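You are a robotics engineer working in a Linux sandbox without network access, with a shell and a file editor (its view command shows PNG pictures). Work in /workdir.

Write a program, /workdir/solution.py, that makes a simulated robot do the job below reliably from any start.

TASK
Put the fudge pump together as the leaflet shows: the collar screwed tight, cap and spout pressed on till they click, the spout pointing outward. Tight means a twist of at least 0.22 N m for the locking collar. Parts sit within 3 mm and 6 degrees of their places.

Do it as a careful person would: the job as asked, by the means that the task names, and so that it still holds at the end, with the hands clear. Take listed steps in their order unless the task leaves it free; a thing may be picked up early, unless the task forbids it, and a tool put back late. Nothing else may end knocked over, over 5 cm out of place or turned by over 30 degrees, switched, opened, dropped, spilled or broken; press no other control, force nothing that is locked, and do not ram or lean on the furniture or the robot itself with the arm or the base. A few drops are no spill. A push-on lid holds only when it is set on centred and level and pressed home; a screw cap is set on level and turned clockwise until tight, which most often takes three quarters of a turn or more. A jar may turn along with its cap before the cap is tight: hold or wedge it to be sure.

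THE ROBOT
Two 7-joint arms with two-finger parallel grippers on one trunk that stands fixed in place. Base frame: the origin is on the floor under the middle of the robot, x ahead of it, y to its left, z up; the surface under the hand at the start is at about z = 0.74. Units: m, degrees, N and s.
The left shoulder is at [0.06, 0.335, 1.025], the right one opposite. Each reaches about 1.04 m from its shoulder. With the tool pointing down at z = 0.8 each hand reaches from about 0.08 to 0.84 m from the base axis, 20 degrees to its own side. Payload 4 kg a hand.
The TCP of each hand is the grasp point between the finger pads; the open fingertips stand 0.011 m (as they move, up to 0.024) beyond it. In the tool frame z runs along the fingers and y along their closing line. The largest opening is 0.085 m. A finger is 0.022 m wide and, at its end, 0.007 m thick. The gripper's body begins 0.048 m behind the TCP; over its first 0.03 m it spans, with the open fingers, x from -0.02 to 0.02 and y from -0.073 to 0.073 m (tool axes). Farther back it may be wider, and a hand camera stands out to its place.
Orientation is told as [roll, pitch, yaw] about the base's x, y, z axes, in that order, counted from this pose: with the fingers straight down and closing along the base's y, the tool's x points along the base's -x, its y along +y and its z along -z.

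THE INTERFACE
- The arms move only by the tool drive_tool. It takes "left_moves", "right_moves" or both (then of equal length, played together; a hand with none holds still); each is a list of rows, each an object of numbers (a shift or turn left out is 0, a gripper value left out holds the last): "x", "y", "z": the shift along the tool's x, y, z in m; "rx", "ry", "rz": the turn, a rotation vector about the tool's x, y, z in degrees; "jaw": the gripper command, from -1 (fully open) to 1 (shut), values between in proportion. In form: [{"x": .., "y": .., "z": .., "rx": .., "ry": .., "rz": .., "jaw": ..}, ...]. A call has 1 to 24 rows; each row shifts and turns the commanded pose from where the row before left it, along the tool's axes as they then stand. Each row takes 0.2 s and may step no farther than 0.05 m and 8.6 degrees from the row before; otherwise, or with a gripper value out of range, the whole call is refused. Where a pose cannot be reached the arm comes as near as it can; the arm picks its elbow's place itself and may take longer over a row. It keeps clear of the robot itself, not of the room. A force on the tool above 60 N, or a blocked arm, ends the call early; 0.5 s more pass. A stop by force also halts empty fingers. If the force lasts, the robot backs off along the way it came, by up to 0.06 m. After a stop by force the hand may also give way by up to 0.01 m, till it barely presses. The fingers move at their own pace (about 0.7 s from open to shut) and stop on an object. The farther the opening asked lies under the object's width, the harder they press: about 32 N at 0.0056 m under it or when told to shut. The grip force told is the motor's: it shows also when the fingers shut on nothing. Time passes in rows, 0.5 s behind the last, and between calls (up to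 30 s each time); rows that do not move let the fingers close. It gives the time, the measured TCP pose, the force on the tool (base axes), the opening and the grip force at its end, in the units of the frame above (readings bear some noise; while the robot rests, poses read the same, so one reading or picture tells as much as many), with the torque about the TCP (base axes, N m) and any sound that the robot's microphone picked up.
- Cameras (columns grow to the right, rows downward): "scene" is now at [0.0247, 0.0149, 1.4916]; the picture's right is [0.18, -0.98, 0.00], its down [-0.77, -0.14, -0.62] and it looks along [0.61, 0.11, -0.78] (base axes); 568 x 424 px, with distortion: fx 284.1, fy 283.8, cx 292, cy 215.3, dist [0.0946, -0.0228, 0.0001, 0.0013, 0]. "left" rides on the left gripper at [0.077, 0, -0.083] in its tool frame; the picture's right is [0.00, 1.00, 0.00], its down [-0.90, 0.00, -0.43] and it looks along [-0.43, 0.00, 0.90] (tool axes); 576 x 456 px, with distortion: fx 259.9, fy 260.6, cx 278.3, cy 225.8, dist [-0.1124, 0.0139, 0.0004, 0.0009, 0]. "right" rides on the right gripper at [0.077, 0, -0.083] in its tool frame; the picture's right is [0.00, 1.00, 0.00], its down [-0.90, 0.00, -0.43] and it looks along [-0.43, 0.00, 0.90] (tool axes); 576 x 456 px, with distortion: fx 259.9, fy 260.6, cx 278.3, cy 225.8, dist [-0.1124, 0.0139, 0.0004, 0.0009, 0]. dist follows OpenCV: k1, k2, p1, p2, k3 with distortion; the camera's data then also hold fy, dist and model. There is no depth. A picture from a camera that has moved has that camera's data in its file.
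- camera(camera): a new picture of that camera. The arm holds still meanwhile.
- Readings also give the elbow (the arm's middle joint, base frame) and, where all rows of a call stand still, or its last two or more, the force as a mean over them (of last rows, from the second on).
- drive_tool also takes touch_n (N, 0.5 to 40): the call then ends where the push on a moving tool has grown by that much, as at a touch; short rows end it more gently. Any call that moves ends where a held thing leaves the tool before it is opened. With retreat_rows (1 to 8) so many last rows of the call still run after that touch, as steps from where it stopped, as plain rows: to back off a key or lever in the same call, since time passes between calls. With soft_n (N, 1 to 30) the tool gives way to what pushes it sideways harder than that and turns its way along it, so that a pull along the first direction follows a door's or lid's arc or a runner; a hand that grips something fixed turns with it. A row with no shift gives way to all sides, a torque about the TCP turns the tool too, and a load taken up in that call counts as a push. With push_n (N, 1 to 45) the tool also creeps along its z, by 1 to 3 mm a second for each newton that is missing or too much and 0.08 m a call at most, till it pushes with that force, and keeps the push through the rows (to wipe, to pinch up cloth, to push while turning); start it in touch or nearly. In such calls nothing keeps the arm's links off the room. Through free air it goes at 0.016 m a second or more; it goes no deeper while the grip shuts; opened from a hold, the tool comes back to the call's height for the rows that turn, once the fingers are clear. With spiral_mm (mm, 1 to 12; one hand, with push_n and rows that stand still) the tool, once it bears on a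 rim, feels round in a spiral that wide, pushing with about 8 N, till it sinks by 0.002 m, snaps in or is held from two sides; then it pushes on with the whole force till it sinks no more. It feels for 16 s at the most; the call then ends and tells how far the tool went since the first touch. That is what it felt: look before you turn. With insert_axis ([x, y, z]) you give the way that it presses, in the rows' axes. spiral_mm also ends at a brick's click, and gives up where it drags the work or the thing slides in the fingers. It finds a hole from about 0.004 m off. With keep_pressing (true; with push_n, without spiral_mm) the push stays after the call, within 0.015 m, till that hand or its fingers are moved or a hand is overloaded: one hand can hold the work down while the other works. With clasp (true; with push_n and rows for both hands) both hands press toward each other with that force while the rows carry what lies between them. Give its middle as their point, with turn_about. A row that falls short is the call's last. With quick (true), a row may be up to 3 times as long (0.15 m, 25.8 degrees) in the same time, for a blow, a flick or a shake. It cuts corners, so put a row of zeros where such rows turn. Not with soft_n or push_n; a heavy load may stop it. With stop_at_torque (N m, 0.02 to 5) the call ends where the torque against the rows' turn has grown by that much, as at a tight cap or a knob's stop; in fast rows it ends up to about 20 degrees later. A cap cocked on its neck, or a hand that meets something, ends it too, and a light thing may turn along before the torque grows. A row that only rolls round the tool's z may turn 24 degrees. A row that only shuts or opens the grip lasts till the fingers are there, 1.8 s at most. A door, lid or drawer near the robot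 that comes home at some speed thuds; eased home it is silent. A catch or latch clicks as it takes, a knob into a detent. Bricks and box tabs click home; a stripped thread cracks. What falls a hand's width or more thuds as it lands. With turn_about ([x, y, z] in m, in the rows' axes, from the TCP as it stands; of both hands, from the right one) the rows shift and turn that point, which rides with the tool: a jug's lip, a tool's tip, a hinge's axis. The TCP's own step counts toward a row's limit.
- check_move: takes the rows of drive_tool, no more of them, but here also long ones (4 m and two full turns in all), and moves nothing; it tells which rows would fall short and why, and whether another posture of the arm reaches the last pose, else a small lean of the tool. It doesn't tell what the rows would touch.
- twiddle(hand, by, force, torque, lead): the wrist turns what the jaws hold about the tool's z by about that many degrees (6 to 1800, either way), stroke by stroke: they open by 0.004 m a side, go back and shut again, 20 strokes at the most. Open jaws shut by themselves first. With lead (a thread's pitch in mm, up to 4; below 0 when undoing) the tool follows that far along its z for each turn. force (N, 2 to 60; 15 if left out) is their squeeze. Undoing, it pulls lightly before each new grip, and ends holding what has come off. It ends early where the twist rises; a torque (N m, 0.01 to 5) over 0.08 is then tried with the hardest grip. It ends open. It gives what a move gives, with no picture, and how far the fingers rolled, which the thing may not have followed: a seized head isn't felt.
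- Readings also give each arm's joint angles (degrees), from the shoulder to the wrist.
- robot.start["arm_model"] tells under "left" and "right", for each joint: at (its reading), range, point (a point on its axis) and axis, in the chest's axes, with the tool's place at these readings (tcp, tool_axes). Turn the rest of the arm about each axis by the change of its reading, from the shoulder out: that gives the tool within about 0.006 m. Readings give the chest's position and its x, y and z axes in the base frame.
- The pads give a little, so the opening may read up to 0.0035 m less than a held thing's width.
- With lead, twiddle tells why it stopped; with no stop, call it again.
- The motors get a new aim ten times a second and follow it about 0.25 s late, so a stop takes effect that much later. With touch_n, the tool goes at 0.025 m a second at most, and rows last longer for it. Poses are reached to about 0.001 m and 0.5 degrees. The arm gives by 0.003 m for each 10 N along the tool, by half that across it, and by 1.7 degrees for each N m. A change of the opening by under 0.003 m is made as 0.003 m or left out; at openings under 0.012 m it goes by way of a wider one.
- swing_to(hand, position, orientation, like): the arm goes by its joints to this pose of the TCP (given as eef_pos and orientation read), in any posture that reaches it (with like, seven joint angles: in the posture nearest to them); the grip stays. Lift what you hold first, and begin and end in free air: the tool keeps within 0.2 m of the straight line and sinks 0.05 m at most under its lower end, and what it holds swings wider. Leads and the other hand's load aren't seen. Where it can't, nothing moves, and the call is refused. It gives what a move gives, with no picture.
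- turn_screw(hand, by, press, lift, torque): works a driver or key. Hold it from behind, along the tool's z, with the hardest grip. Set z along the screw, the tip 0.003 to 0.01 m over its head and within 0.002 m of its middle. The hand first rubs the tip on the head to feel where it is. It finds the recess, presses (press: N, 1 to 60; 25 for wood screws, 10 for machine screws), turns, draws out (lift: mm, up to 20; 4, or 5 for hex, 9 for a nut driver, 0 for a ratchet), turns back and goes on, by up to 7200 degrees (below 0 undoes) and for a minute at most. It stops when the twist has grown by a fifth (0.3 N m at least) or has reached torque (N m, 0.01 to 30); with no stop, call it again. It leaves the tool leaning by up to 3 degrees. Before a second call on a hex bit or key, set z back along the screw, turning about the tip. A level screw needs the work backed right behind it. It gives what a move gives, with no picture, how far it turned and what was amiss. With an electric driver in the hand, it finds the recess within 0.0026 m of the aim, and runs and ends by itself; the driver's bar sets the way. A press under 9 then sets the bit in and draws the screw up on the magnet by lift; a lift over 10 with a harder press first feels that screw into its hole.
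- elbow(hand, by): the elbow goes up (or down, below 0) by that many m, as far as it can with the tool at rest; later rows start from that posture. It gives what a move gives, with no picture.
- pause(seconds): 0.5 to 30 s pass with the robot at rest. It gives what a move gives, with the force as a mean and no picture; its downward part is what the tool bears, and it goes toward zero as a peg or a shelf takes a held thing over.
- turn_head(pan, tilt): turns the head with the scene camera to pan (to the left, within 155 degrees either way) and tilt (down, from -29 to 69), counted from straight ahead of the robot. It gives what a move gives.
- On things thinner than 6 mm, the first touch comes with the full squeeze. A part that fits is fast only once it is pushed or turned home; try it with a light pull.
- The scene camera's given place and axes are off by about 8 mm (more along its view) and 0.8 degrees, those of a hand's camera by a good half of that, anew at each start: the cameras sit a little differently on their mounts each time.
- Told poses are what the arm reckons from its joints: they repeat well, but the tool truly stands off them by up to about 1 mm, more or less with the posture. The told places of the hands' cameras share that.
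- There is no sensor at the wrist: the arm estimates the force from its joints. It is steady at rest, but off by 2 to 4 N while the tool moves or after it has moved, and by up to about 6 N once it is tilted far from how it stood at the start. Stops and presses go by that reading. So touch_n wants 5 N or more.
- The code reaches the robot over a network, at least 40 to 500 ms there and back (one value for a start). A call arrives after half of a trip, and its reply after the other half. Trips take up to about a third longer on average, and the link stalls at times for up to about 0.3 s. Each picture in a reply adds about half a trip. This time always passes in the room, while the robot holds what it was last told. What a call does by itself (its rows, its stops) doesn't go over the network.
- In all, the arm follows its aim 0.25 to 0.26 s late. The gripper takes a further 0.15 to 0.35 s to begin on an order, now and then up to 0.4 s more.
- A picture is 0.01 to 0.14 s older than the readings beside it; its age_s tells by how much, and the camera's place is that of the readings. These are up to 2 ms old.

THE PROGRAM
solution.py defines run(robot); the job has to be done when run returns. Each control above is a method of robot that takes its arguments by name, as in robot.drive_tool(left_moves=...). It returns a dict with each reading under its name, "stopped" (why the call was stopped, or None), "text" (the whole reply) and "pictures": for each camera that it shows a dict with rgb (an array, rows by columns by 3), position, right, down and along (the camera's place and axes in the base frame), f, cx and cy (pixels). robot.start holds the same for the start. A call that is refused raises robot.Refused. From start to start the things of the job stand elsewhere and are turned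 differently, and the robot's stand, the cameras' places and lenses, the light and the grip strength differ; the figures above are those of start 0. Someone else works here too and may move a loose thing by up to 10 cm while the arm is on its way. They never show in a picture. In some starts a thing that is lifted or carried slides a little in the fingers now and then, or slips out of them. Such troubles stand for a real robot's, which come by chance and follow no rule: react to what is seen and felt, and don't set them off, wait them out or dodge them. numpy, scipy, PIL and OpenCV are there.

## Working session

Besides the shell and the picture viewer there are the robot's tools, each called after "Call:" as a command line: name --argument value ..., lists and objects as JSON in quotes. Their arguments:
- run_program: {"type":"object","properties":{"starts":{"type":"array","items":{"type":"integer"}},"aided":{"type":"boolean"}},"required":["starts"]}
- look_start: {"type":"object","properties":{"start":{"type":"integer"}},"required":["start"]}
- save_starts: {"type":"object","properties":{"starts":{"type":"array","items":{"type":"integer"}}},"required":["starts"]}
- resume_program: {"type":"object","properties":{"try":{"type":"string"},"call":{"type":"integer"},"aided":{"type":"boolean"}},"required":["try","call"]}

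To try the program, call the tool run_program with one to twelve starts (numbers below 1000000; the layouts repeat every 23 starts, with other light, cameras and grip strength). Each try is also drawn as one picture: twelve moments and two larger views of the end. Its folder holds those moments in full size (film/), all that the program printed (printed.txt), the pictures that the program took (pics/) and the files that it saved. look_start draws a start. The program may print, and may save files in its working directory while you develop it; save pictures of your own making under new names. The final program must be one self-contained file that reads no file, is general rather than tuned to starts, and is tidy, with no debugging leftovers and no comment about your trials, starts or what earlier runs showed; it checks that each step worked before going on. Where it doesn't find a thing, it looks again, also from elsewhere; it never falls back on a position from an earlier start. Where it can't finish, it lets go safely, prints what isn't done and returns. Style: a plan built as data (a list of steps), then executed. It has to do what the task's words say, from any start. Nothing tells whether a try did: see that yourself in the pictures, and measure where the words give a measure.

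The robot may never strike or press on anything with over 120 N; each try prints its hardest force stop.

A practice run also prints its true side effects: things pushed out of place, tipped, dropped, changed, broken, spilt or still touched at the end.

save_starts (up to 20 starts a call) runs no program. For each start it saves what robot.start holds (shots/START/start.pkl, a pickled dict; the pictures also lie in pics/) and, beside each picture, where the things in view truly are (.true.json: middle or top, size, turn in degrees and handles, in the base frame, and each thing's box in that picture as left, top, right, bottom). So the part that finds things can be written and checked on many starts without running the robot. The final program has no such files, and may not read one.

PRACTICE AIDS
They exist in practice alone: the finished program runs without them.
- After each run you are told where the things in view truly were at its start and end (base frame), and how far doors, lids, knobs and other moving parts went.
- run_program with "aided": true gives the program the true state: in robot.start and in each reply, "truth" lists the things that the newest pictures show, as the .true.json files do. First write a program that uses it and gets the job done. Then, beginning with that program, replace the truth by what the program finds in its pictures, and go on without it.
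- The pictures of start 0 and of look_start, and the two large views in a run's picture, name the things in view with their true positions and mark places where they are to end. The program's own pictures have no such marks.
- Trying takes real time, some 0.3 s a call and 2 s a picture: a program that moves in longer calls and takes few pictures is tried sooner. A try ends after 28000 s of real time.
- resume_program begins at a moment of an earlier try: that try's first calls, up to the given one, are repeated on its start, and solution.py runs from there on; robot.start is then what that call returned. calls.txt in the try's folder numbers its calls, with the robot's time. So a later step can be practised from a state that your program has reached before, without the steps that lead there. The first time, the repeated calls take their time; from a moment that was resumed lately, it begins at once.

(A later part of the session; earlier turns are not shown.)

Call:
run_program --starts '[5000,5001,5002,5003,5004,5005,5006,5007,5008,5009,5010,5011]'

```text
start 5000: the program ran to its end; ended at 1473 s after 1020 calls; force stops 0; side effects: none; picture: runs/038_start5000/film.png
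truly, at the start (base frame, m): large valve ball middle [0.721, 0.034, 0.749], turned -164.0 degrees; pump spring middle [0.527, 0.268, 0.765], turned -34.0 degrees; pump plunger middle [0.719, 0.289, 0.807], turned 39.0 degrees; pump cover middle [0.694, 0.47, 0.765], turned -1.0 degrees; portion ring middle [0.508, -0.092, 0.755], turned 21.0 degrees; portion ring middle [0.51, 0.119, 0.747], turned 153.0 degrees; small valve ball middle [0.546, 0.172, 0.747], turned -151.0 degrees; locking collar middle [0.581, -0.3, 0.757], turned 64.0 degrees; plunger cap middle [0.513, 0.001, 0.764], turned -82.0 degrees; pump spout middle [0.62, -0.156, 0.754], turned 120.0 degrees; small drying board middle [0.526, -0.07, 0.772], turned -80.0 degrees; pump body middle [0.65, 0.138, 0.798], turned -90.0 degrees
truly, at the end (base frame, m): pump cover middle [0.653, 0.143, 0.849], turned -90.0 degrees; portion ring middle [0.653, 0.149, 0.899], turned 66.0 degrees; portion ring middle [0.653, 0.149, 0.885], turned 103.0 degrees; locking collar middle [0.653, 0.149, 0.861], turned 160.0 degrees; plunger cap middle [0.652, 0.149, 0.932], turned -93.0 degrees; pump spout middle [0.652, 0.079, 0.879], turned -91.0 degrees; large drying board middle [0.692, 0.395, 0.751], turned -86.0 degrees
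The pump is put together.

start 5001: the program ran to its end; ended at 1913 s after 1121 calls; force stops 0; side effects: none; picture: runs/038_start5001/film.png
truly, at the start (base frame, m): large valve ball middle [0.776, -0.057, 0.749], turned 104.0 degrees; pump spring middle [0.753, 0.192, 0.765], turned 167.0 degrees; pump plunger middle [0.571, 0.101, 0.752], turned 180.0 degrees; pump cover middle [0.508, 0.358, 0.758], turned -46.0 degrees; portion ring middle [0.462, -0.292, 0.747], turned 159.0 degrees; portion ring middle [0.486, -0.009, 0.747], turned -165.0 degrees; small valve ball middle [0.545, -0.017, 0.747], turned 81.0 degrees; locking collar middle [0.831, -0.094, 0.757], turned -2.0 degrees; plunger cap middle [0.466, -0.213, 0.757], turned -44.0 degrees; pump spout middle [0.75, -0.248, 0.756], turned 12.0 degrees; pump body middle [0.65, 0.088, 0.798], turned -90.0 degrees; large drying board middle [0.612, 0.312, 0.751], turned -89.0 degrees; small drying board middle [0.65, -0.145, 0.772], turned -90.0 degrees
truly, at the end (base frame, m): pump cover middle [0.652, 0.094, 0.849], turned -90.0 degrees; portion ring middle [0.653, 0.1, 0.899], turned 180.0 degrees; portion ring middle [0.652, 0.099, 0.885], turned -150.0 degrees; locking collar middle [0.653, 0.1, 0.861], turned -82.0 degrees; plunger cap middle [0.652, 0.1, 0.932], turned -44.0 degrees; pump spout middle [0.652, 0.03, 0.879], turned -91.0 degrees; large drying board middle [0.612, 0.312, 0.751], turned -89.0 degrees
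put the cover on: the cover stopped 13.6 mm short of its seat
The pump is put together.

start 5002: the program ran to its end; ended at 2175 s after 1242 calls; force stops 0; side effects: none; picture: runs/038_start5002/film.png
truly, at the start (base frame, m): large valve ball middle [0.429, -0.433, 0.749], turned -11.0 degrees; pump spring middle [0.451, 0.124, 0.765], turned -126.0 degrees; pump plunger middle [0.76, 0.167, 0.799], turned -172.0 degrees; pump cover middle [0.731, 0.277, 0.759], turned 0.0 degrees; portion ring middle [0.816, -0.366, 0.747], turned 15.0 degrees; portion ring middle [0.526, -0.423, 0.747], turned -80.0 degrees; locking collar middle [0.453, -0.179, 0.757], turned 103.0 degrees; plunger cap middle [0.429, -0.257, 0.757], turned -80.0 degrees; pump spout middle [0.647, -0.337, 0.759], turned 149.0 degrees; pump body middle [0.65, -0.062, 0.798], turned -90.0 degrees; small drying board middle [0.662, -0.257, 0.772], turned -87.0 degrees; large drying board middle [0.645, 0.184, 0.751], turned -91.0 degrees
truly, at the end (base frame, m): pump cover middle [0.653, -0.054, 0.849], turned -90.0 degrees; portion ring middle [0.653, -0.048, 0.899], turned -70.0 degrees; portion ring middle [0.653, -0.049, 0.885], turned -89.0 degrees; locking collar middle [0.653, -0.049, 0.861], turned 139.0 degrees; plunger cap middle [0.653, -0.048, 0.932], turned -29.0 degrees; pump spout middle [0.652, -0.119, 0.879], turned -91.0 degrees
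put the cover on: the arm was stopped on its way: stopped (left hand): the held thing left the tool; the commanded pose is now the measured one
screw the collar on tight: the collar has slipped out of the fingers
screw the collar on tight: the arm was stopped on its way: stopped (left hand): the held thing left the tool; the commanded pose is now the measured one
press the spout on, pointing outward: the arm was stopped on its way: stopped (right hand): the held thing left the tool; the commanded pose is now the measured one
The pump is put together.

start 5003: the program ran to its end; ended at 2069 s after 1200 calls; force stops 0; side effects: none; picture: runs/038_start5003/film.png
truly, at the start (base frame, m): large valve ball middle [0.495, 0.003, 0.749], turned -13.0 degrees; pump spring middle [0.753, -0.073, 0.765], turned 79.0 degrees; pump plunger middle [0.768, 0.179, 0.752], turned -85.0 degrees; pump cover middle [0.65, 0.309, 0.762], turned -72.0 degrees; portion ring middle [0.466, -0.199, 0.747], turned 127.0 degrees; portion ring middle [0.497, -0.277, 0.747], turned -68.0 degrees; small valve ball middle [0.587, -0.405, 0.747], turned -132.0 degrees; locking collar middle [0.52, -0.068, 0.757], turned 60.0 degrees; plunger cap middle [0.645, -0.407, 0.757], turned -97.0 degrees; pump spout middle [0.674, -0.274, 0.762], turned -26.0 degrees; pump body middle [0.65, -0.012, 0.798], turned -90.0 degrees; large drying board middle [0.59, 0.228, 0.751], turned -90.0 degrees; small drying board middle [0.65, -0.245, 0.772], turned -90.0 degrees
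truly, at the end (base frame, m): pump plunger middle [0.658, 0.004, 0.871], turned 27.0 degrees; pump cover middle [0.657, -0.003, 0.849], turned -96.0 degrees; portion ring middle [0.658, 0.004, 0.899], turned 173.0 degrees; portion ring middle [0.658, 0.004, 0.885], turned -56.0 degrees; small valve ball middle [0.652, -0.042, 0.841], turned -147.0 degrees; locking collar middle [0.657, 0.004, 0.861], turned 17.0 degrees; plunger cap middle [0.658, 0.004, 0.932], turned 5.0 degrees; pump spout middle [0.649, -0.066, 0.879], turned -97.0 degrees; large drying board middle [0.59, 0.228, 0.751], turned -90.0 degrees
The pump is put together.

start 5004: the program ran to its end; ended at 2032 s after 1097 calls; force stops 0; side effects: none; picture: runs/038_start5004/film.png
truly, at the start (base frame, m): large valve ball middle [0.581, -0.249, 0.757], turned 0.0 degrees; pump spring middle [0.633, 0.138, 0.765], turned -67.0 degrees; pump plunger middle [0.443, 0.232, 0.799], turned -123.0 degrees; pump cover middle [0.751, 0.383, 0.759], turned -118.0 degrees; portion ring middle [0.508, 0.091, 0.747], turned 120.0 degrees; portion ring middle [0.772, -0.219, 0.747], turned -74.0 degrees; locking collar middle [0.776, -0.145, 0.757], turned 5.0 degrees; plunger cap middle [0.484, -0.084, 0.757], turned -129.0 degrees; pump spout middle [0.726, -0.266, 0.752], turned -67.0 degrees; large drying board middle [0.664, 0.296, 0.751], turned -93.0 degrees; pump body middle [0.65, 0.038, 0.798], turned -90.0 degrees; small drying board middle [0.637, -0.166, 0.772], turned -86.0 degrees
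truly, at the end (base frame, m): pump cover middle [0.654, 0.042, 0.849], turned -92.0 degrees; portion ring middle [0.654, 0.048, 0.885], turned 146.0 degrees; portion ring middle [0.654, 0.049, 0.899], turned -50.0 degrees; locking collar middle [0.654, 0.049, 0.861], turned -24.0 degrees; plunger cap middle [0.654, 0.048, 0.932], turned -145.0 degrees; pump spout middle [0.652, -0.021, 0.879], turned -92.0 degrees; large drying board middle [0.664, 0.296, 0.751], turned -93.0 degrees
put the spring in: the spring is not where it was
The pump is put together.

start 5005: the program ran to its end; ended at 1962 s after 1041 calls; force stops 0; side effects: none; picture: runs/038_start5005/film.png
truly, at the start (base frame, m): large valve ball middle [0.493, 0.011, 0.749], turned -101.0 degrees; pump spring middle [0.759, 0.236, 0.765], turned -8.0 degrees; pump plunger middle [0.537, 0.103, 0.799], turned 9.0 degrees; pump cover middle [0.6, 0.425, 0.765], turned -57.0 degrees; portion ring middle [0.76, -0.321, 0.747], turned -145.0 degrees; portion ring middle [0.497, -0.099, 0.747], turned -16.0 degrees; small valve ball middle [0.723, -0.003, 0.747], turned 133.0 degrees; locking collar middle [0.625, -0.026, 0.763], turned -126.0 degrees; plunger cap middle [0.661, -0.153, 0.764], turned -136.0 degrees; pump spout middle [0.799, -0.2, 0.751], turned 49.0 degrees; small drying board middle [0.65, -0.145, 0.772], turned -90.0 degrees; pump body middle [0.65, 0.088, 0.798], turned -90.0 degrees; large drying board middle [0.596, 0.364, 0.751], turned -110.0 degrees
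truly, at the end (base frame, m): pump cover middle [0.652, 0.093, 0.849], turned -90.0 degrees; portion ring middle [0.653, 0.099, 0.885], turned -126.0 degrees; portion ring middle [0.653, 0.099, 0.899], turned -72.0 degrees; locking collar middle [0.653, 0.099, 0.861], turned -170.0 degrees; plunger cap middle [0.652, 0.099, 0.932], turned -58.0 degrees; pump spout middle [0.653, 0.029, 0.879], turned -89.0 degrees; large drying board middle [0.596, 0.364, 0.751], turned -110.0 degrees
The pump is put together.

start 5006: the program ran to its end; ended at 1787 s after 1206 calls; force stops 0; side effects: none; picture: runs/038_start5006/film.png
truly, at the start (base frame, m): large valve ball middle [0.475, -0.089, 0.749], turned 134.0 degrees; pump spring middle [0.815, 0.056, 0.765], turned 172.0 degrees; pump plunger middle [0.556, 0.194, 0.799], turned 168.0 degrees; pump cover middle [0.668, 0.449, 0.759], turned 63.0 degrees; portion ring middle [0.695, -0.138, 0.755], turned 159.0 degrees; portion ring middle [0.802, -0.261, 0.753], turned 44.0 degrees; small valve ball middle [0.558, 0.03, 0.747], turned -89.0 degrees; locking collar middle [0.682, -0.228, 0.765], turned -168.0 degrees; plunger cap middle [0.585, -0.134, 0.757], turned 56.0 degrees; pump spout middle [0.58, -0.036, 0.751], turned -174.0 degrees; small drying board middle [0.717, -0.19, 0.772], turned -90.0 degrees; pump body middle [0.7, 0.038, 0.798], turned -90.0 degrees
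truly, at the end (base frame, m): pump cover middle [0.703, 0.043, 0.849], turned -90.0 degrees; portion ring middle [0.703, 0.049, 0.885], turned 70.0 degrees; portion ring middle [0.703, 0.049, 0.899], turned -11.0 degrees; locking collar middle [0.702, 0.049, 0.861], turned 96.0 degrees; plunger cap middle [0.703, 0.049, 0.932], turned -59.0 degrees; pump spout middle [0.702, -0.021, 0.879], turned -90.0 degrees
put the spring in: the arm was stopped on its way: stopped (left hand): the held thing left the tool; the commanded pose is now the measured one
put the cover on: the cover has slipped out of the fingers
put the second ring on: the arm was stopped on its way: stopped (right hand): the held thing left the tool; the commanded pose is now the measured one
The pump is put together.

start 5007: the program ran to its end; ended at 1711 s after 1088 calls; force stops 0; side effects: none; picture: runs/038_start5007/film.png
truly, at the start (base frame, m): large valve ball middle [0.669, -0.248, 0.757], turned 136.0 degrees; pump spring middle [0.801, 0.211, 0.756], turned 57.0 degrees; pump plunger middle [0.461, 0.197, 0.799], turned -130.0 degrees; pump cover middle [0.726, 0.407, 0.763], turned -10.0 degrees; portion ring middle [0.646, -0.129, 0.755], turned -119.0 degrees; portion ring middle [0.605, -0.312, 0.752], turned 121.0 degrees; small valve ball middle [0.618, -0.361, 0.747], turned 28.0 degrees; locking collar middle [0.717, -0.375, 0.757], turned -170.0 degrees; plunger cap middle [0.813, -0.238, 0.757], turned 121.0 degrees; pump spout middle [0.511, -0.108, 0.751], turned -93.0 degrees; pump body middle [0.65, 0.038, 0.798], turned -90.0 degrees; small drying board middle [0.65, -0.195, 0.772], turned -90.0 degrees
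truly, at the end (base frame, m): pump cover middle [0.653, 0.044, 0.849], turned -91.0 degrees; portion ring middle [0.653, 0.05, 0.885], turned 142.0 degrees; portion ring middle [0.652, 0.05, 0.899], turned 109.0 degrees; locking collar middle [0.653, 0.05, 0.861], turned 161.0 degrees; plunger cap middle [0.652, 0.05, 0.932], turned 136.0 degrees; pump spout middle [0.652, -0.02, 0.879], turned -91.0 degrees
The pump is put together.

start 5008: the program ran to its end; ended at 2094 s after 1393 calls; force stops 0; side effects: none; picture: runs/038_start5008/film.png
truly, at the start (base frame, m): large valve ball middle [0.553, -0.356, 0.749], turned 107.0 degrees; pump spring middle [0.751, 0.184, 0.765], turned 92.0 degrees; pump plunger middle [0.551, 0.118, 0.799], turned 8.0 degrees; pump cover middle [0.551, 0.411, 0.762], turned 2.0 degrees; portion ring middle [0.528, 0.018, 0.747], turned 89.0 degrees; portion ring middle [0.562, -0.263, 0.752], turned -45.0 degrees; small valve ball middle [0.67, -0.077, 0.761], turned -63.0 degrees; locking collar middle [0.769, 0.006, 0.757], turned 173.0 degrees; plunger cap middle [0.896, -0.179, 0.757], turned 95.0 degrees; pump spout middle [0.675, -0.308, 0.752], turned 124.0 degrees; pump body middle [0.65, 0.088, 0.798], turned -90.0 degrees; large drying board middle [0.563, 0.31, 0.751], turned -104.0 degrees; small drying board middle [0.64, -0.161, 0.772], turned -86.0 degrees; fudge pump leaflet middle [0.928, 0.107, 0.873], turned -93.0 degrees
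truly, at the end (base frame, m): pump cover middle [0.653, 0.095, 0.849], turned -91.0 degrees; portion ring middle [0.653, 0.1, 0.885], turned 17.0 degrees; portion ring middle [0.654, 0.1, 0.899], turned -11.0 degrees; locking collar middle [0.653, 0.1, 0.861], turned -169.0 degrees; plunger cap middle [0.653, 0.1, 0.932], turned 74.0 degrees; pump spout middle [0.652, 0.03, 0.879], turned -91.0 degrees; large drying board middle [0.563, 0.31, 0.751], turned -104.0 degrees
screw the collar on tight: the collar is not where it was
press the spout on, pointing outward: the arm was stopped on its way: stopped (right hand): the held thing left the tool; the commanded pose is now the measured one
press the spout on, pointing outward: the hand was stopped on its way
press the spout on, pointing outward: the spout cannot be set down as it sits in the hand
press the spout on, pointing outward: the arm fell short
press the spout on, pointing outward: the fingers did not shut on the spout
The pump is put together.

start 5009: the program ran to its end; ended at 1974 s after 1323 calls; force stops 0; side effects: none; picture: runs/038_start5009/film.png
truly, at the start (base frame, m): large valve ball middle [0.768, -0.423, 0.749], turned -36.0 degrees; pump spring middle [0.574, 0.043, 0.765], turned 17.0 degrees; pump plunger middle [0.782, -0.113, 0.799], turned -33.0 degrees; pump cover middle [0.514, 0.308, 0.761], turned -139.0 degrees; portion ring middle [0.494, -0.185, 0.747], turned 44.0 degrees; portion ring middle [0.619, -0.207, 0.755], turned -149.0 degrees; small valve ball middle [0.628, -0.375, 0.755], turned -119.0 degrees; locking collar middle [0.78, 0.033, 0.757], turned 70.0 degrees; plunger cap middle [0.505, -0.072, 0.757], turned -99.0 degrees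; pump spout middle [0.649, -0.454, 0.751], turned -151.0 degrees; pump body middle [0.65, -0.062, 0.798], turned -90.0 degrees; large drying board middle [0.592, 0.214, 0.751], turned -73.0 degrees; small drying board middle [0.634, -0.3, 0.772], turned -93.0 degrees
truly, at the end (base frame, m): pump plunger middle [0.649, -0.05, 0.871], turned -78.0 degrees; pump cover middle [0.649, -0.051, 0.861], turned -88.0 degrees; portion ring middle [0.494, -0.185, 0.747], turned 44.0 degrees; portion ring middle [0.619, -0.207, 0.755], turned -149.0 degrees; locking collar middle [0.78, 0.033, 0.757], turned 70.0 degrees; plunger cap middle [0.505, -0.072, 0.757], turned -99.0 degrees; pump spout middle [0.649, -0.454, 0.751], turned -151.0 degrees; small drying board middle [0.634, -0.3, 0.772], turned -93.0 degrees; large drying board middle [0.592, 0.214, 0.751], turned -73.0 degrees
put the cover on: the arm was stopped on its way: stopped (left hand): the held thing left the tool; the commanded pose is now the measured one
put the cover on: the cover stopped 16.1 mm short of its seat
put the cover on: the cover is not seen in its place
put the cover on: the fingers did not shut on the cover as they should
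put the cover on: the cover is not to be seen
put the cover on: the cover is not to be seen
put the cover on: the cover is not seen in its place
put the cover on: the fingers did not shut on the cover as they should
put the cover on: the cover is not to be seen
put the cover on: the cover is not to be seen
Not done: put the cover on; screw the collar on tight; put the first ring on; put the second ring on; press the cap on; press the spout on, pointing outward

start 5010: the program ran to its end; ended at 1780 s after 1228 calls; force stops 0; side effects: none; picture: runs/038_start5010/film.png
truly, at the start (base frame, m): large valve ball middle [0.747, 0.111, 0.749], turned -143.0 degrees; pump spring middle [0.755, 0.198, 0.765], turned -119.0 degrees; pump plunger middle [0.526, 0.163, 0.799], turned -114.0 degrees; pump cover middle [0.579, 0.365, 0.761], turned 0.0 degrees; portion ring middle [0.481, -0.252, 0.747], turned 15.0 degrees; portion ring middle [0.806, -0.169, 0.747], turned -54.0 degrees; small valve ball middle [0.535, -0.011, 0.747], turned -145.0 degrees; locking collar middle [0.752, 0.037, 0.757], turned 11.0 degrees; plunger cap middle [0.446, 0.048, 0.757], turned 125.0 degrees; pump spout middle [0.669, -0.36, 0.751], turned -138.0 degrees; small drying board middle [0.65, -0.195, 0.772], turned -90.0 degrees; large drying board middle [0.65, 0.285, 0.751], turned -90.0 degrees; pump body middle [0.65, 0.038, 0.798], turned -90.0 degrees
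truly, at the end (base frame, m): pump cover middle [0.654, 0.044, 0.849], turned -89.0 degrees; portion ring middle [0.653, 0.05, 0.899], turned 30.0 degrees; portion ring middle [0.653, 0.05, 0.885], turned 30.0 degrees; locking collar middle [0.653, 0.051, 0.861], turned -4.0 degrees; plunger cap middle [0.653, 0.05, 0.932], turned 60.0 degrees; pump spout middle [0.654, -0.019, 0.879], turned -89.0 degrees; large drying board middle [0.65, 0.285, 0.751], turned -90.0 degrees
screw the collar on tight: the collar cannot be grasped where it seems to lie
The pump is put together.

start 5011: the program ran to its end; ended at 3258 s after 2181 calls; force stops 0; side effects: none; picture: runs/038_start5011/film.png
truly, at the start (base frame, m): large valve ball middle [0.698, -0.199, 0.757], turned 165.0 degrees; pump spring middle [0.689, 0.084, 0.765], turned 14.0 degrees; pump plunger middle [0.552, -0.018, 0.799], turned -169.0 degrees; pump cover middle [0.544, 0.288, 0.763], turned -11.0 degrees; portion ring middle [0.538, -0.093, 0.747], turned 28.0 degrees; portion ring middle [0.697, -0.354, 0.755], turned -68.0 degrees; small valve ball middle [0.676, -0.455, 0.747], turned -155.0 degrees; locking collar middle [0.52, -0.453, 0.757], turned -94.0 degrees; plunger cap middle [0.765, -0.009, 0.757], turned 18.0 degrees; pump spout middle [0.613, -0.256, 0.755], turned 164.0 degrees; small drying board middle [0.703, -0.309, 0.772], turned -87.0 degrees; large drying board middle [0.543, 0.192, 0.751], turned -79.0 degrees; pump body middle [0.65, -0.062, 0.798], turned -90.0 degrees
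truly, at the end (base frame, m): pump cover middle [0.65, -0.053, 0.86], turned -90.0 degrees; portion ring middle [0.538, -0.093, 0.747], turned 28.0 degrees; locking collar middle [0.647, -0.045, 0.871], turned 178.0 degrees; plunger cap middle [0.765, -0.009, 0.757], turned 18.0 degrees; pump spout middle [0.613, -0.256, 0.755], turned 164.0 degrees; large drying board middle [0.543, 0.192, 0.751], turned -79.0 degrees
screw the collar on tight: the fingers did not shut on the collar
screw the collar on tight: the collar is not to be seen
screw the collar on tight: the collar cannot be grasped where it seems to lie
screw the collar on tight: the collar is not where it was
screw the collar on tight: the collar is not to be seen
screw the collar on tight: the fingers did not shut on the collar as they should
screw the collar on tight: the collar is not where it was
screw the collar on tight: the collar cannot be grasped where it seems to lie
screw the collar on tight: the collar is not to be seen
screw the collar on tight: the collar is not to be seen
Not done: screw the collar on tight; put the first ring on; put the second ring on; press the cap on; press the spout on, pointing outward
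```

View /workdir/runs/038_start5009/film.png

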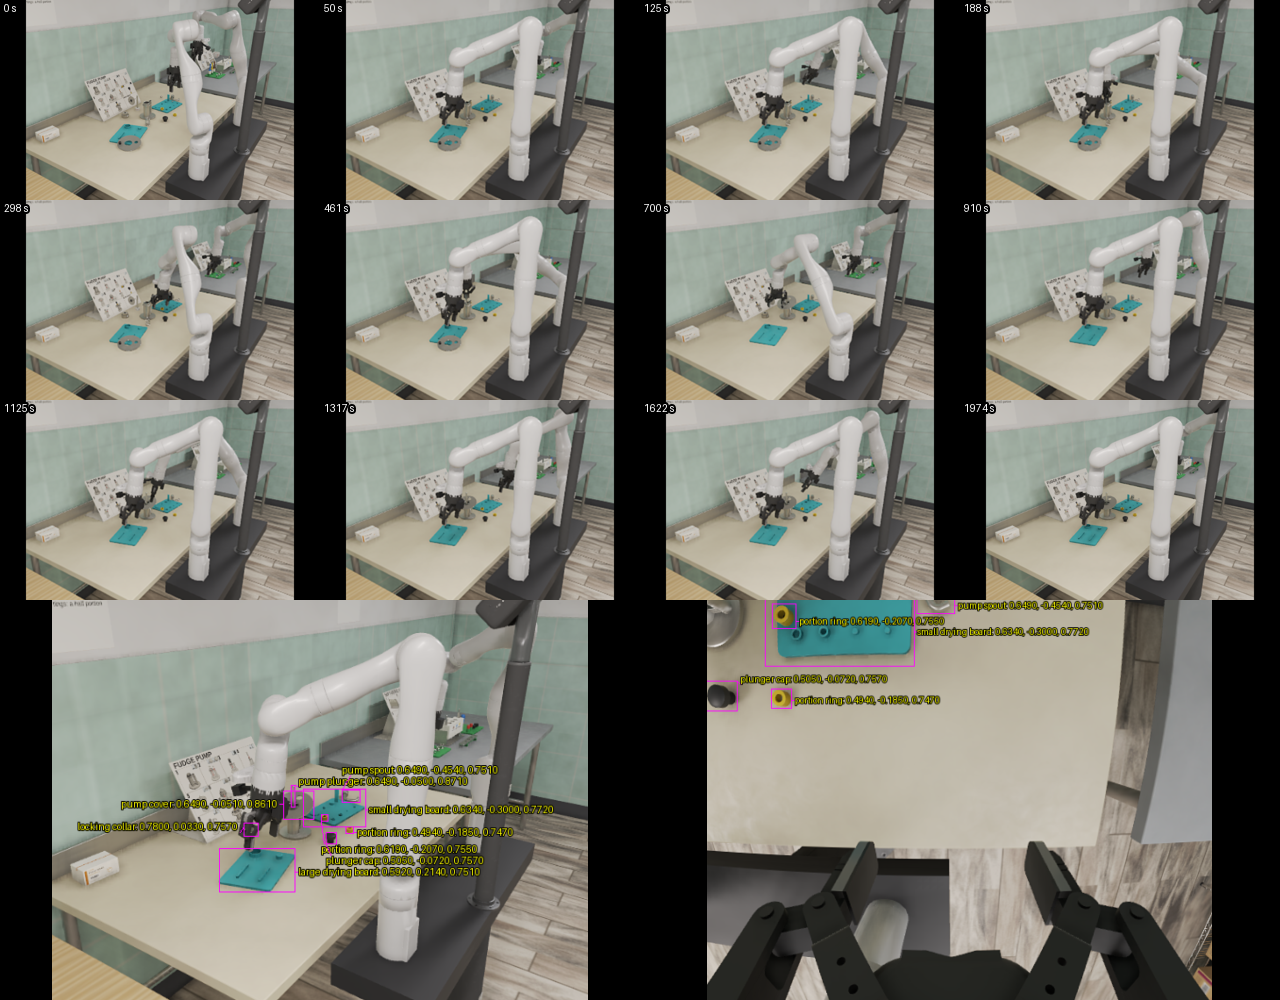

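View /workdir/runs/038_start5011/film.png

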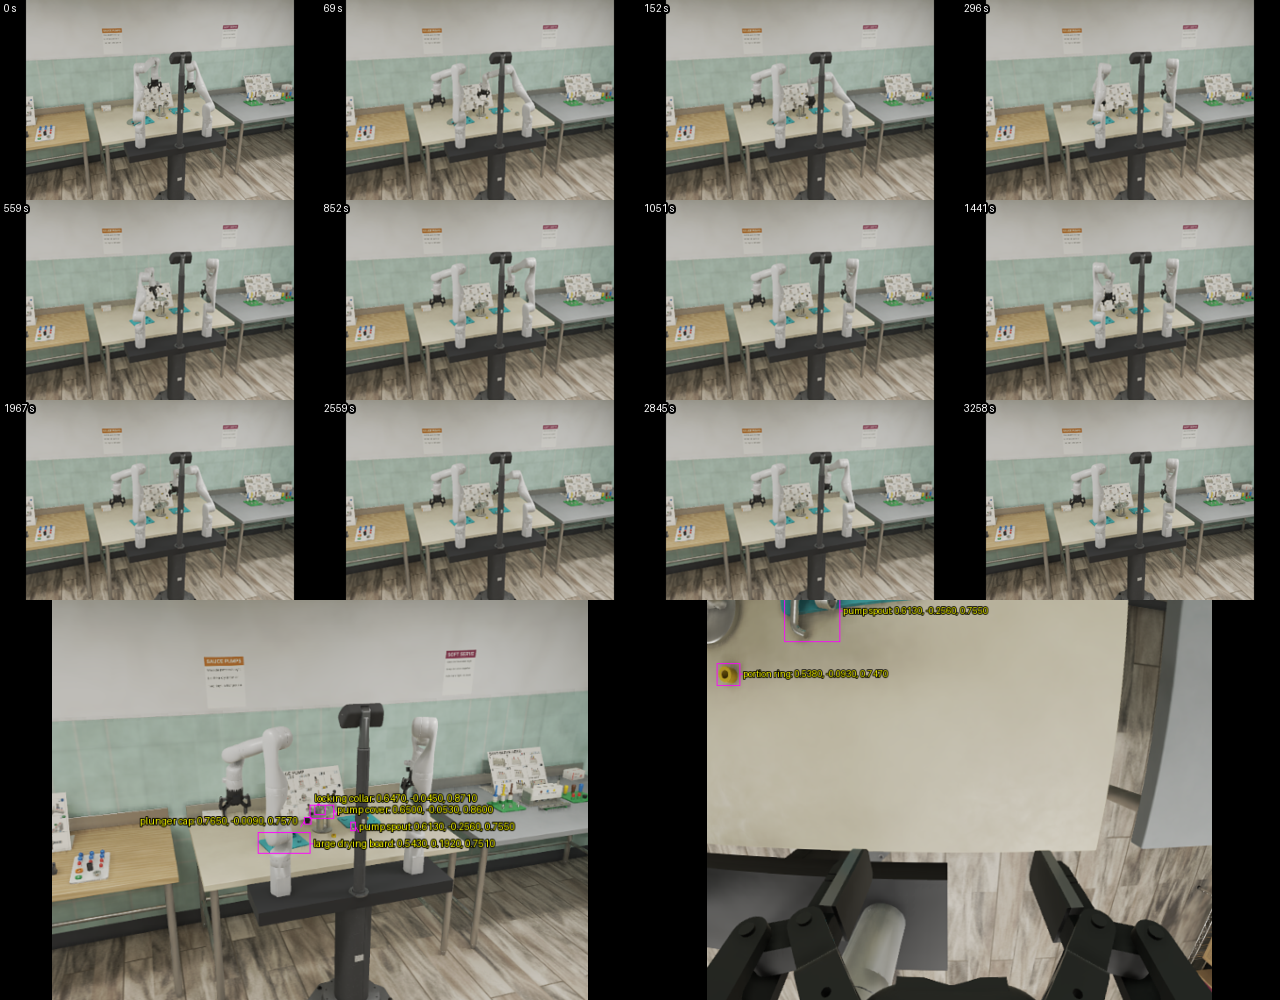

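```bash
cd /workdir && ls runs/038_start5009 && ls runs/038_start5009/pics | wc -l && head -c 1500 runs/038_start5009/calls.txt; cat dev/pm.py; cat dev/devtail.py; cat dev/tr.sh
```

```text
calls.txt
film
film.png
pics
printed.txt
solution.py
446
1 1.1 s pause
2 2.2 s pause
3 7.5 s swing_to
4 12.8 s swing_to
5 13.9 s pause
6 22.9 s swing_to
7 24.0 s pause
8 25.1 s pause
9 25.3 s camera
10 27.2 s swing_to
11 28.3 s pause
12 29.4 s pause
13 29.6 s camera
14 31.2 s swing_to
15 32.3 s pause
16 33.4 s pause
17 33.6 s camera
18 36.5 s swing_to
19 37.6 s pause
20 38.7 s pause
21 38.8 s camera
22 40.3 s swing_to
23 41.4 s pause
24 42.5 s pause
25 42.6 s camera
26 44.6 s swing_to
27 45.9 s pause
28 47.0 s pause
29 47.1 s camera
30 49.3 s swing_to
31 50.4 s pause
32 53.1 s swing_to
33 55.8 s swing_to
34 56.9 s pause
35 58.0 s pause
36 58.1 s camera
37 60.1 s swing_to
38 61.2 s pause
39 62.3 s pause
40 62.4 s camera
41 64.0 s swing_to
42 65.1 s pause
43 66.2 s pause
44 66.3 s camera
45 69.0 s swing_to
46 70.2 s pause
47 71.3 s pause
48 71.4 s camera
49 72.9 s swing_to
50 74.0 s pause
51 75.1 s pause
52 75.2 s camera
53 77.2 s swing_to
54 78.4 s pause
55 79.5 s pause
56 79.6 s camera
57 110.7 s pause
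58 112.8 s swing_to
59 115.0 s swing_to
60 116.1 s pause
61 117.2 s pause
62 117.3 s camera
63 119.0 s swing_to
64 120.1 s pause
65 121.2 s pause
66 121.3 s camera
67 122.5 s swing_to
68 125.2 s swing_to
69 128.1 s swing_to
70 129.1 s swing_to
71 130.2 s pause
72 131.3 s pause
73 131.5 s camera
74 137.9 s drive_tool
75 139.0 s pause
76 140.3 s swing_to
77 142.8 s swing_to
78 145.3 s swing_to
79 146.9 s swing_to
80 148.0 s pause
81 149.1 s pause
82 149.2 s camera
83 151.3 s drive_tool
84 152.4 s pause
85 153.2 s drive_tool
86 154.3 s import sys,glob,cv2,numpy as np
d=sys.argv[1]; ims=[]
for n in sys.argv[2:]:
    f=[p for p in glob.glob(f'runs/{d}/pics/*.png') if int(p.split('/')[-1].split('_')[0])==int(n)][0]
    im=cv2.resize(cv2.imread(f),(576,456)); cv2.putText(im,n,(5,20),0,0.7,(0,0,255),2); ims.append(im)
while len(ims)%3: ims.append(0*ims[0])
cv2.imwrite('pics/v.png',np.vstack([np.hstack(ims[i:i+3]) for i in range(0,len(ims),3)]))


# ======== development only
import pickle as _pk, time as _tm
np.set_printoptions(precision=1, suppress=True, linewidth=250)
_LOG=[]; _TXT=open('trace.txt','w'); _ST={'step':'','truth':{},'n':0,'job':None}
def _say(*a):
    print(*a,file=_TXT,flush=True)
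def _truth(r):
    for t in r.get('truth') or []: _ST['truth'][t['name']]=t
_call=Arm.call
def _c(self,control,**a):
    _ST['n']+=1
    try: s=_call(self,control,**a)
    except Setback as e: _ST['n']-=1; raise
    r=self.reply; h=self.side; m=a.get(h+'_moves'); ex={k:v for k,v in a.items() if k not in(h+'_moves','hand','position','orientation','like','seconds','insert_axis')}
    if 'push_n' in a and r.get('truth'): ex['T']=[(t['yaw'],t['centre'][2]) for t in r['truth'] if t['name'] in('locking collar','pump body')]
    if s: s=s.replace(' hand)',')').replace('the force on the tool changed by as much as was asked','TOUCH').replace('the torque grew by the amount asked','TORQUE').split('; the comm')[0]
    if control!='pause' or r.get('heard'):
        _say(f"  {_ST['n']} t{r['time']:.0f} {h[0]} {control[:5]}",len(m) if m else '',('jaw' if m and 'jaw' in m[0] else ''),ex or '',self.pose[:3,3]*1000,'F',self.read('contact_force'),'Mz %.2f'%self.read('moment')[2],'w %.1f'%(self.opening*1000),(s or '')[:90],r.get('heard') or '',self.joints.round().astype(int) if control=='swing_to' else '')
    return s
Arm.call=_c
def _pic(self):
    self.rest(); _ST['n']+=1
    r=self.robot.camera(camera=self.side); p=r['pictures'][self.side]; _truth(r)
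    q=dict(p); q['rgb']=cv2.imencode('.png',p['rgb'])[1]
    job=_ST['job']
    e=dict(n=_ST['n'],step=_ST['step'],side=self.side,pic=q,tool=self.pose,mount=self.mount,w=self.opening,truth=r.get('truth'),load=self.load and self.load.name,held=self.held,poses={t.name:None if t.pose is None else t.pose.copy() for t in job.scene.things})
    with open('looks.pkl','ab') as f: _pk.dump(e,f)
    _say(f"  {_ST['n']} picture"); return p
Arm.picture=_pic
_TN={'body':'pump body','cover':'pump cover','cap':'plunger cap','collar':'locking collar','plunger':'pump plunger','spout':'pump spout','spring':'pump spring','small board':'small drying board','large board':'large drying board'}
def _err(th,pose=None):
    pose=th.pose if pose is None else pose
    ts=[t for t in _ST['last'] if t['name']==_TN.get(th.name) or ('ball' in th.name and 'ball' in t['name']) or (th.name.endswith(' ring') and 'portion' in t['name'])] if _ST.get('last') else []
    if pose is None or not ts: return 'at %s'%(None if pose is None else pose[:3,3]*1000)
    def d(t): return (carry(pose,np.array([(.024,0,.035) if 'spout' in t['name'] else (0,0,.008) if 'ball' in t['name'] else (0,0,t['size'][2]/2)]))[0]-t['centre'])*1000
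    t=min(ts,key=lambda t:np.linalg.norm(d(t)))
    return f"err {d(t)} tilt {tilt(pose):.1f}/{t['tilt']}"+('' if th.round and th.name!='body' else f" yaw {wrapped(heading(pose[:3,0])-t['yaw']):.1f}")
_tr=_truth
def _truth(r):
    if r.get('truth'):
        keep=[t for t in _ST.get('last',[]) if t['name'] not in [u['name'] for u in r['truth']]]
        _ST['last']=r['truth']+keep
_cl=climbed
def climbed(*a,**k):
    r=_cl(*a,**k); _ST['score']=r[1].max(); return r
_se=searched
def searched(thing,views,area,floor):
    t=_tm.time(); p,s=_se(thing,views,area,floor); _say(f' searched {thing.name} {len(views)}v {np.ptp(area,axis=0)[0]:.2f} score {s.max(initial=0):.2f}',_err(thing,p[s.argmax()]) if len(p) else None,f'{_tm.time()-t:.1f}s'); return p,s
def _wrap(cls,name,after):
    f=getattr(cls,name)
    def g(self,*a,**k):
        t=_tm.time(); r=f(self,*a,**k); x=after(self,r,*a,**k)
        if x: _say(' '+name,x,f'{_tm.time()-t:.1f}s' if cls is Planner else '')
        return r
    setattr(cls,name,g)
_wrap(Scene,'refit',lambda s,r,th,v:f'{th.name} {_err(th)}')
_wrap(Scene,'gone',lambda s,r,th,v:r and th.name)
_wrap(Fitter,'sight_load',lambda s,r,arm,v:f'{arm.load.name} {_err(arm.load)} like {likeness(arm.load.shape,arm.load.pose[None],[v],1.)[0]:.2f} held {arm.held[:3,3]*1000} {np.degrees(np.arctan2(arm.held[0,2],-arm.held[2,2])):.1f}')
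_wrap(Fitter,'rod_offset',lambda s,r,v:f"{r*1000} {_err(s.scene.named['plunger'],shift(r/2)@s.pump.pose@shift((-.012,0,.072)))}")
_wrap(Fitter,'sight_seat',lambda s,r,p:f'{p.name} score {_ST["score"]:.2f} '+('None' if r is None else f'dz {r[0]*1000:.1f} yaw {r[1]:.1f} {_err(p)}'))
_wrap(Fitter,'wind',lambda s,r,arm,ax,idle:f'{r} idle {idle:.2f}')
_wrap(Arm,'above',lambda s,r,t:f'{r*1000:.1f}')
_wrap(Planner,'picking',lambda s,r,p,aside=False:f'{p.name} aside={aside} NONE' if not r else f'{p.name} aside={aside} {r[0].arm.side} cost {r[0].cost:.1f} swivel {r[0].swivel} w {r[1].width} lean {np.degrees(np.arctan2((inverse(r[0].tool)@r[2])[0,2],-(inverse(r[0].tool)@r[2])[2,2])):.0f} bearing {heading(r[0].tool[:3,0]+r[0].tool[:3,2]):.0f}')
_att=attempt
def attempt(job,step,tries=10):
    _ST['job']=job; _ST['step']=step[0]; _say('==',step[0],_ST['n'])
    with open('states.pkl','ab') as f: _pk.dump(dict(n=_ST['n'],step=step[0],poses={t.name:t.pose for t in job.scene.things},mounts=[a.mount for a in job.arms],parked=[a.parked for a in job.arms],seats={t.name:t.seat is SMALL_VALVE[0] for t in job.scene.named.values()}),f)
    if STOP and step[0].startswith(STOP): raise SystemExit
    return _att(job,step,min(tries,TRIES))
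_init=Setback.__init__
def _si(self,m): _say(' SETBACK',m[:200]); _init(self,m)
Setback.__init__=_si
_run=run
def run(robot):
    try:
        if RESUME: return _resume(robot)
        _run(robot)
    except SystemExit: pass
def _resume(robot):
    job,steps=Fitter(robot,inventory()),list(PLAN); st=RESUME; _ST['n']=st['n']
    while steps[0][0]!=st['step']:
        w,p,a=steps.pop(0)
        if p:
            part=job.scene.named[p]; job.scene.things.remove(part)
            if not part.seat.drops: job.pump.shape=job.pump.shape.plus(part.shape,part.seat.local(part.seat.home))
    for t in job.scene.things: t.pose=None if st['poses'][t.name] is None else np.array(st['poses'][t.name])
    for a,m,p in zip(job.arms,st['mounts'],st['parked']): a.mount=np.array(m); a.parked=p
    while steps and attempt(job,steps[0]): steps.pop(0)
    attempt(job,LAST_STEP,3); print('left',len(steps))
_co=Worker.carry_over
def _co2(self,arm,goal):
    with open('carry.pkl','ab') as f: _pk.dump(dict(n=_ST['n'],side=arm.side,load=arm.load.name,handle=arm.load.handles.index(arm.handle),held=arm.held,joints=arm.joints,w=arm.opening,poses={t.name:t.pose for t in self.scene.things},goal=(goal.poses,goal.costs,goal.rise),whim=self.planner.whim),f)
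    return _co(self,arm,goal)
Worker.carry_over=_co2
#!/bin/bash
# tr.sh run step [width]: the trace of one step
awk -v p="== $2" 'index($0,"== ")==1{on=index($0,p)==1} on' /workdir/runs/$1/trace.txt | sed -E 's/ +/ /g; s/\[ /[/g; s/ \]/]/g; s/ Mz [-0-9.]+//' | cut -c1-${3:-150}
```

```bash
cd /workdir && ls runs/038_start5009/pics/*.png | xargs -n1 basename | tr '\n' ' ' | cut -c1-1500; echo; grep -n camera runs/038_start5009/calls.txt | awk -F'[: ]' '{printf "%s:%s(%ss) ", NR, $2, $3}' | cut -c1-2600; echo; cat runs/038_start5009/pics/060*.json | head -c 1200
```

```text
000_left.png 000_right.png 000_scene.png 012_left.png 017_left.png 022_left.png 027_left.png 031_left.png 036_left.png 045_right.png 050_right.png 055_right.png 060_right.png 064_right.png 069_right.png 077_right.png 081_right.png 089_right.png 1002_left.png 1009_right.png 100_right.png 1013_right.png 1017_right.png 1021_right.png 1025_right.png 1029_right.png 1033_right.png 1037_right.png 1042_right.png 1048_right.png 1053_right.png 1060_right.png 1069_left.png 1073_left.png 1077_left.png 1082_left.png 1086_left.png 1090_left.png 1098_right.png 1102_right.png 1106_right.png 1110_right.png 1114_right.png 1118_right.png 1123_right.png 1127_right.png 1133_right.png 1138_right.png 1145_right.png 1150_right.png 1155_right.png 1161_right.png 1170_right.png 1179_right.png 1185_right.png 1192_right.png 1198_right.png 1203_right.png 1208_right.png 1219_left.png 1244_left.png 1248_left.png 1252_left.png 1256_left.png 125_right.png 1260_left.png 1264_left.png 1269_left.png 1274_left.png 1278_left.png 1285_right.png 1289_right.png 1293_right.png 1297_right.png 1301_right.png 1305_right.png 1311_right.png 1318_right.png 1327_right.png 1337_left.png 1341_left.png 1345_left.png 1350_left.png 1354_left.png 1358_left.png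 1365_right.png 1369_right.png 1373_right.png 1377_right.png 1381_right.png 1385_right.png 144_right.png 150_right.png 154_right.png 158_right.png 166_right.png 188_right.png 209_right.png 219_left.png 223_left.png 227_left.png 235_left.png 254_left.png 275_right.png 280_righ

1:9(25.3s) 2:13(29.6s) 3:17(33.6s) 4:21(38.8s) 5:25(42.6s) 6:29(47.1s) 7:36(58.1s) 8:40(62.4s) 9:44(66.3s) 10:48(71.4s) 11:52(75.2s) 12:56(79.6s) 13:62(117.3s) 14:66(121.3s) 15:73(131.5s) 16:82(149.2s) 17:104(181.0s) 18:121(206.6s) 19:126(212.8s) 20:130(217.3s) 21:134(221.5s) 22:141(234.5s) 23:161(261.4s) 24:180(286.4s) 25:189(300.1s) 26:193(304.6s) 27:197(308.7s) 28:204(325.4s) 29:220(355.8s) 30:240(384.0s) 31:245(389.9s) 32:249(394.0s) 33:256(403.7s) 34:265(421.3s) 35:285(447.2s) 36:291(452.9s) 37:307(479.1s) 38:311(483.2s) 39:315(487.3s) 40:327(514.5s) 41:331(519.2s) 42:335(523.5s) 43:342(541.2s) 44:364(574.6s) 45:368(578.8s) 46:372(583.0s) 47:379(598.9s) 48:393(617.3s) 49:397(621.4s) 50:405(629.2s) 51:424(650.9s) 52:434(660.7s) 53:446(672.3s) 54:463(696.9s) 55:467(701.0s) 56:471(705.2s) 57:476(710.9s) 58:480(715.1s) 59:484(719.3s) 60:489(725.4s) 61:493(729.5s) 62:497(733.9s) 63:502(743.5s) 64:506(747.7s) 65:510(752.6s) 66:515(760.3s) 67:519(765.4s) 68:523(769.6s) 69:530(780.4s) 70:534(784.6s) 71:538(789.4s) 72:542(795.8s) 73:546(801.1s) 74:550(805.3s) 75:554(819.2s) 76:561(830.2s) 77:567(840.1s) 78:575(855.2s) 79:579(859.4s) 80:583(864.3s) 81:588(871.9s) 82:592(877.0s) 83:596(881.2s) 84:603(891.9s) 85:607(896.1s) 86:611(900.9s) 87:615(907.2s) 88:619(912.4s) 89:623(916.7s) 90:628(930.9s) 91:635(941.4s) 92:641(950.5s) 93:645(956.7s) 94:649(960.9s) 95:653(965.0s) 96:664(990.5s) 97:683(1020.0s) 98:687(1024.1s) 99:696(1039.2s) 100:703(1052.4s) 101:707(1056.6s) 102:711(1061.5s) 103:716(1069.3s) 104:720(1074.3s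) 105:724(1078.6s) 106:731(1089.3s) 107:735(1093.5s) 108:739(1098.3s) 109:743(1104.7s) 110:747(1110.0s) 111:751(1114.2s) 112:756(1129.4s) 113:765(1144.7s) 114:774(1160.4s) 115:782(1176.4s) 116:786(1180.6s) 117:790(1185.5s) 118:795(1193.2s) 119:799(1198.3s) 120:803(1202.5s) 121:810(1213.9s) 122:814(1218.1s) 123:818(1222.9s) 124:822(1229.3s) 125:826(1234.4s) 126:830(1238.6s) 127:834(1251.3s) 128:839(1258.2s) 129:844(1263.8s) 130:853(1282.6s) 131:857(1286.8s) 132:861(1291.7s) 133:866(1299.5s) 134:870(1304.6s) 135:874(1308.8s) 136:881(1319.4s) 137:885(1323.7s) 138:889(1328.5s) 139:893(1334.9s) 140:897(1340.0s) 141:901(1344.2s) 142:905(1357.1s) 143:909(1361.3s) 144:913(1365.4s) 145:921(1381.1s) 146:925(1385.3s) 147:929(1390.2s) 148:934(1398.0s) 149:938(1403.1s) 150:942(1407.3s) 151:949(1417.9s) 152:953(1422.3s) 153:957(1427.1s) 154:961(1433.5s) 155:965(1438.7s) 156:969(1442.9s) 157:973(1456.6s) 158:977(1460.4s) 159:981(1464.5s) 160:987(1473.0s) 161:992(1478.2s) 162:999(1488.6s) 163:1008(1503.9s) 164:1012(1508.1s) 165:1016(1513.0s) 166:1021(1520.8s) 167:102

{"position": [0.7438, -0.3598, 1.0377], "right": [0.002, -1.0, -0.0041], "down": [-1.0, -0.002, 0.0045], "along": [-0.0045, 0.0041, -1.0], "f": 259.9, "cx": 278.3, "cy": 225.8, "fy": 260.6, "dist": [-0.1124, 0.0139, 0.0004, 0.0009, 0], "model": "radial", "age_s": 0.086}
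```

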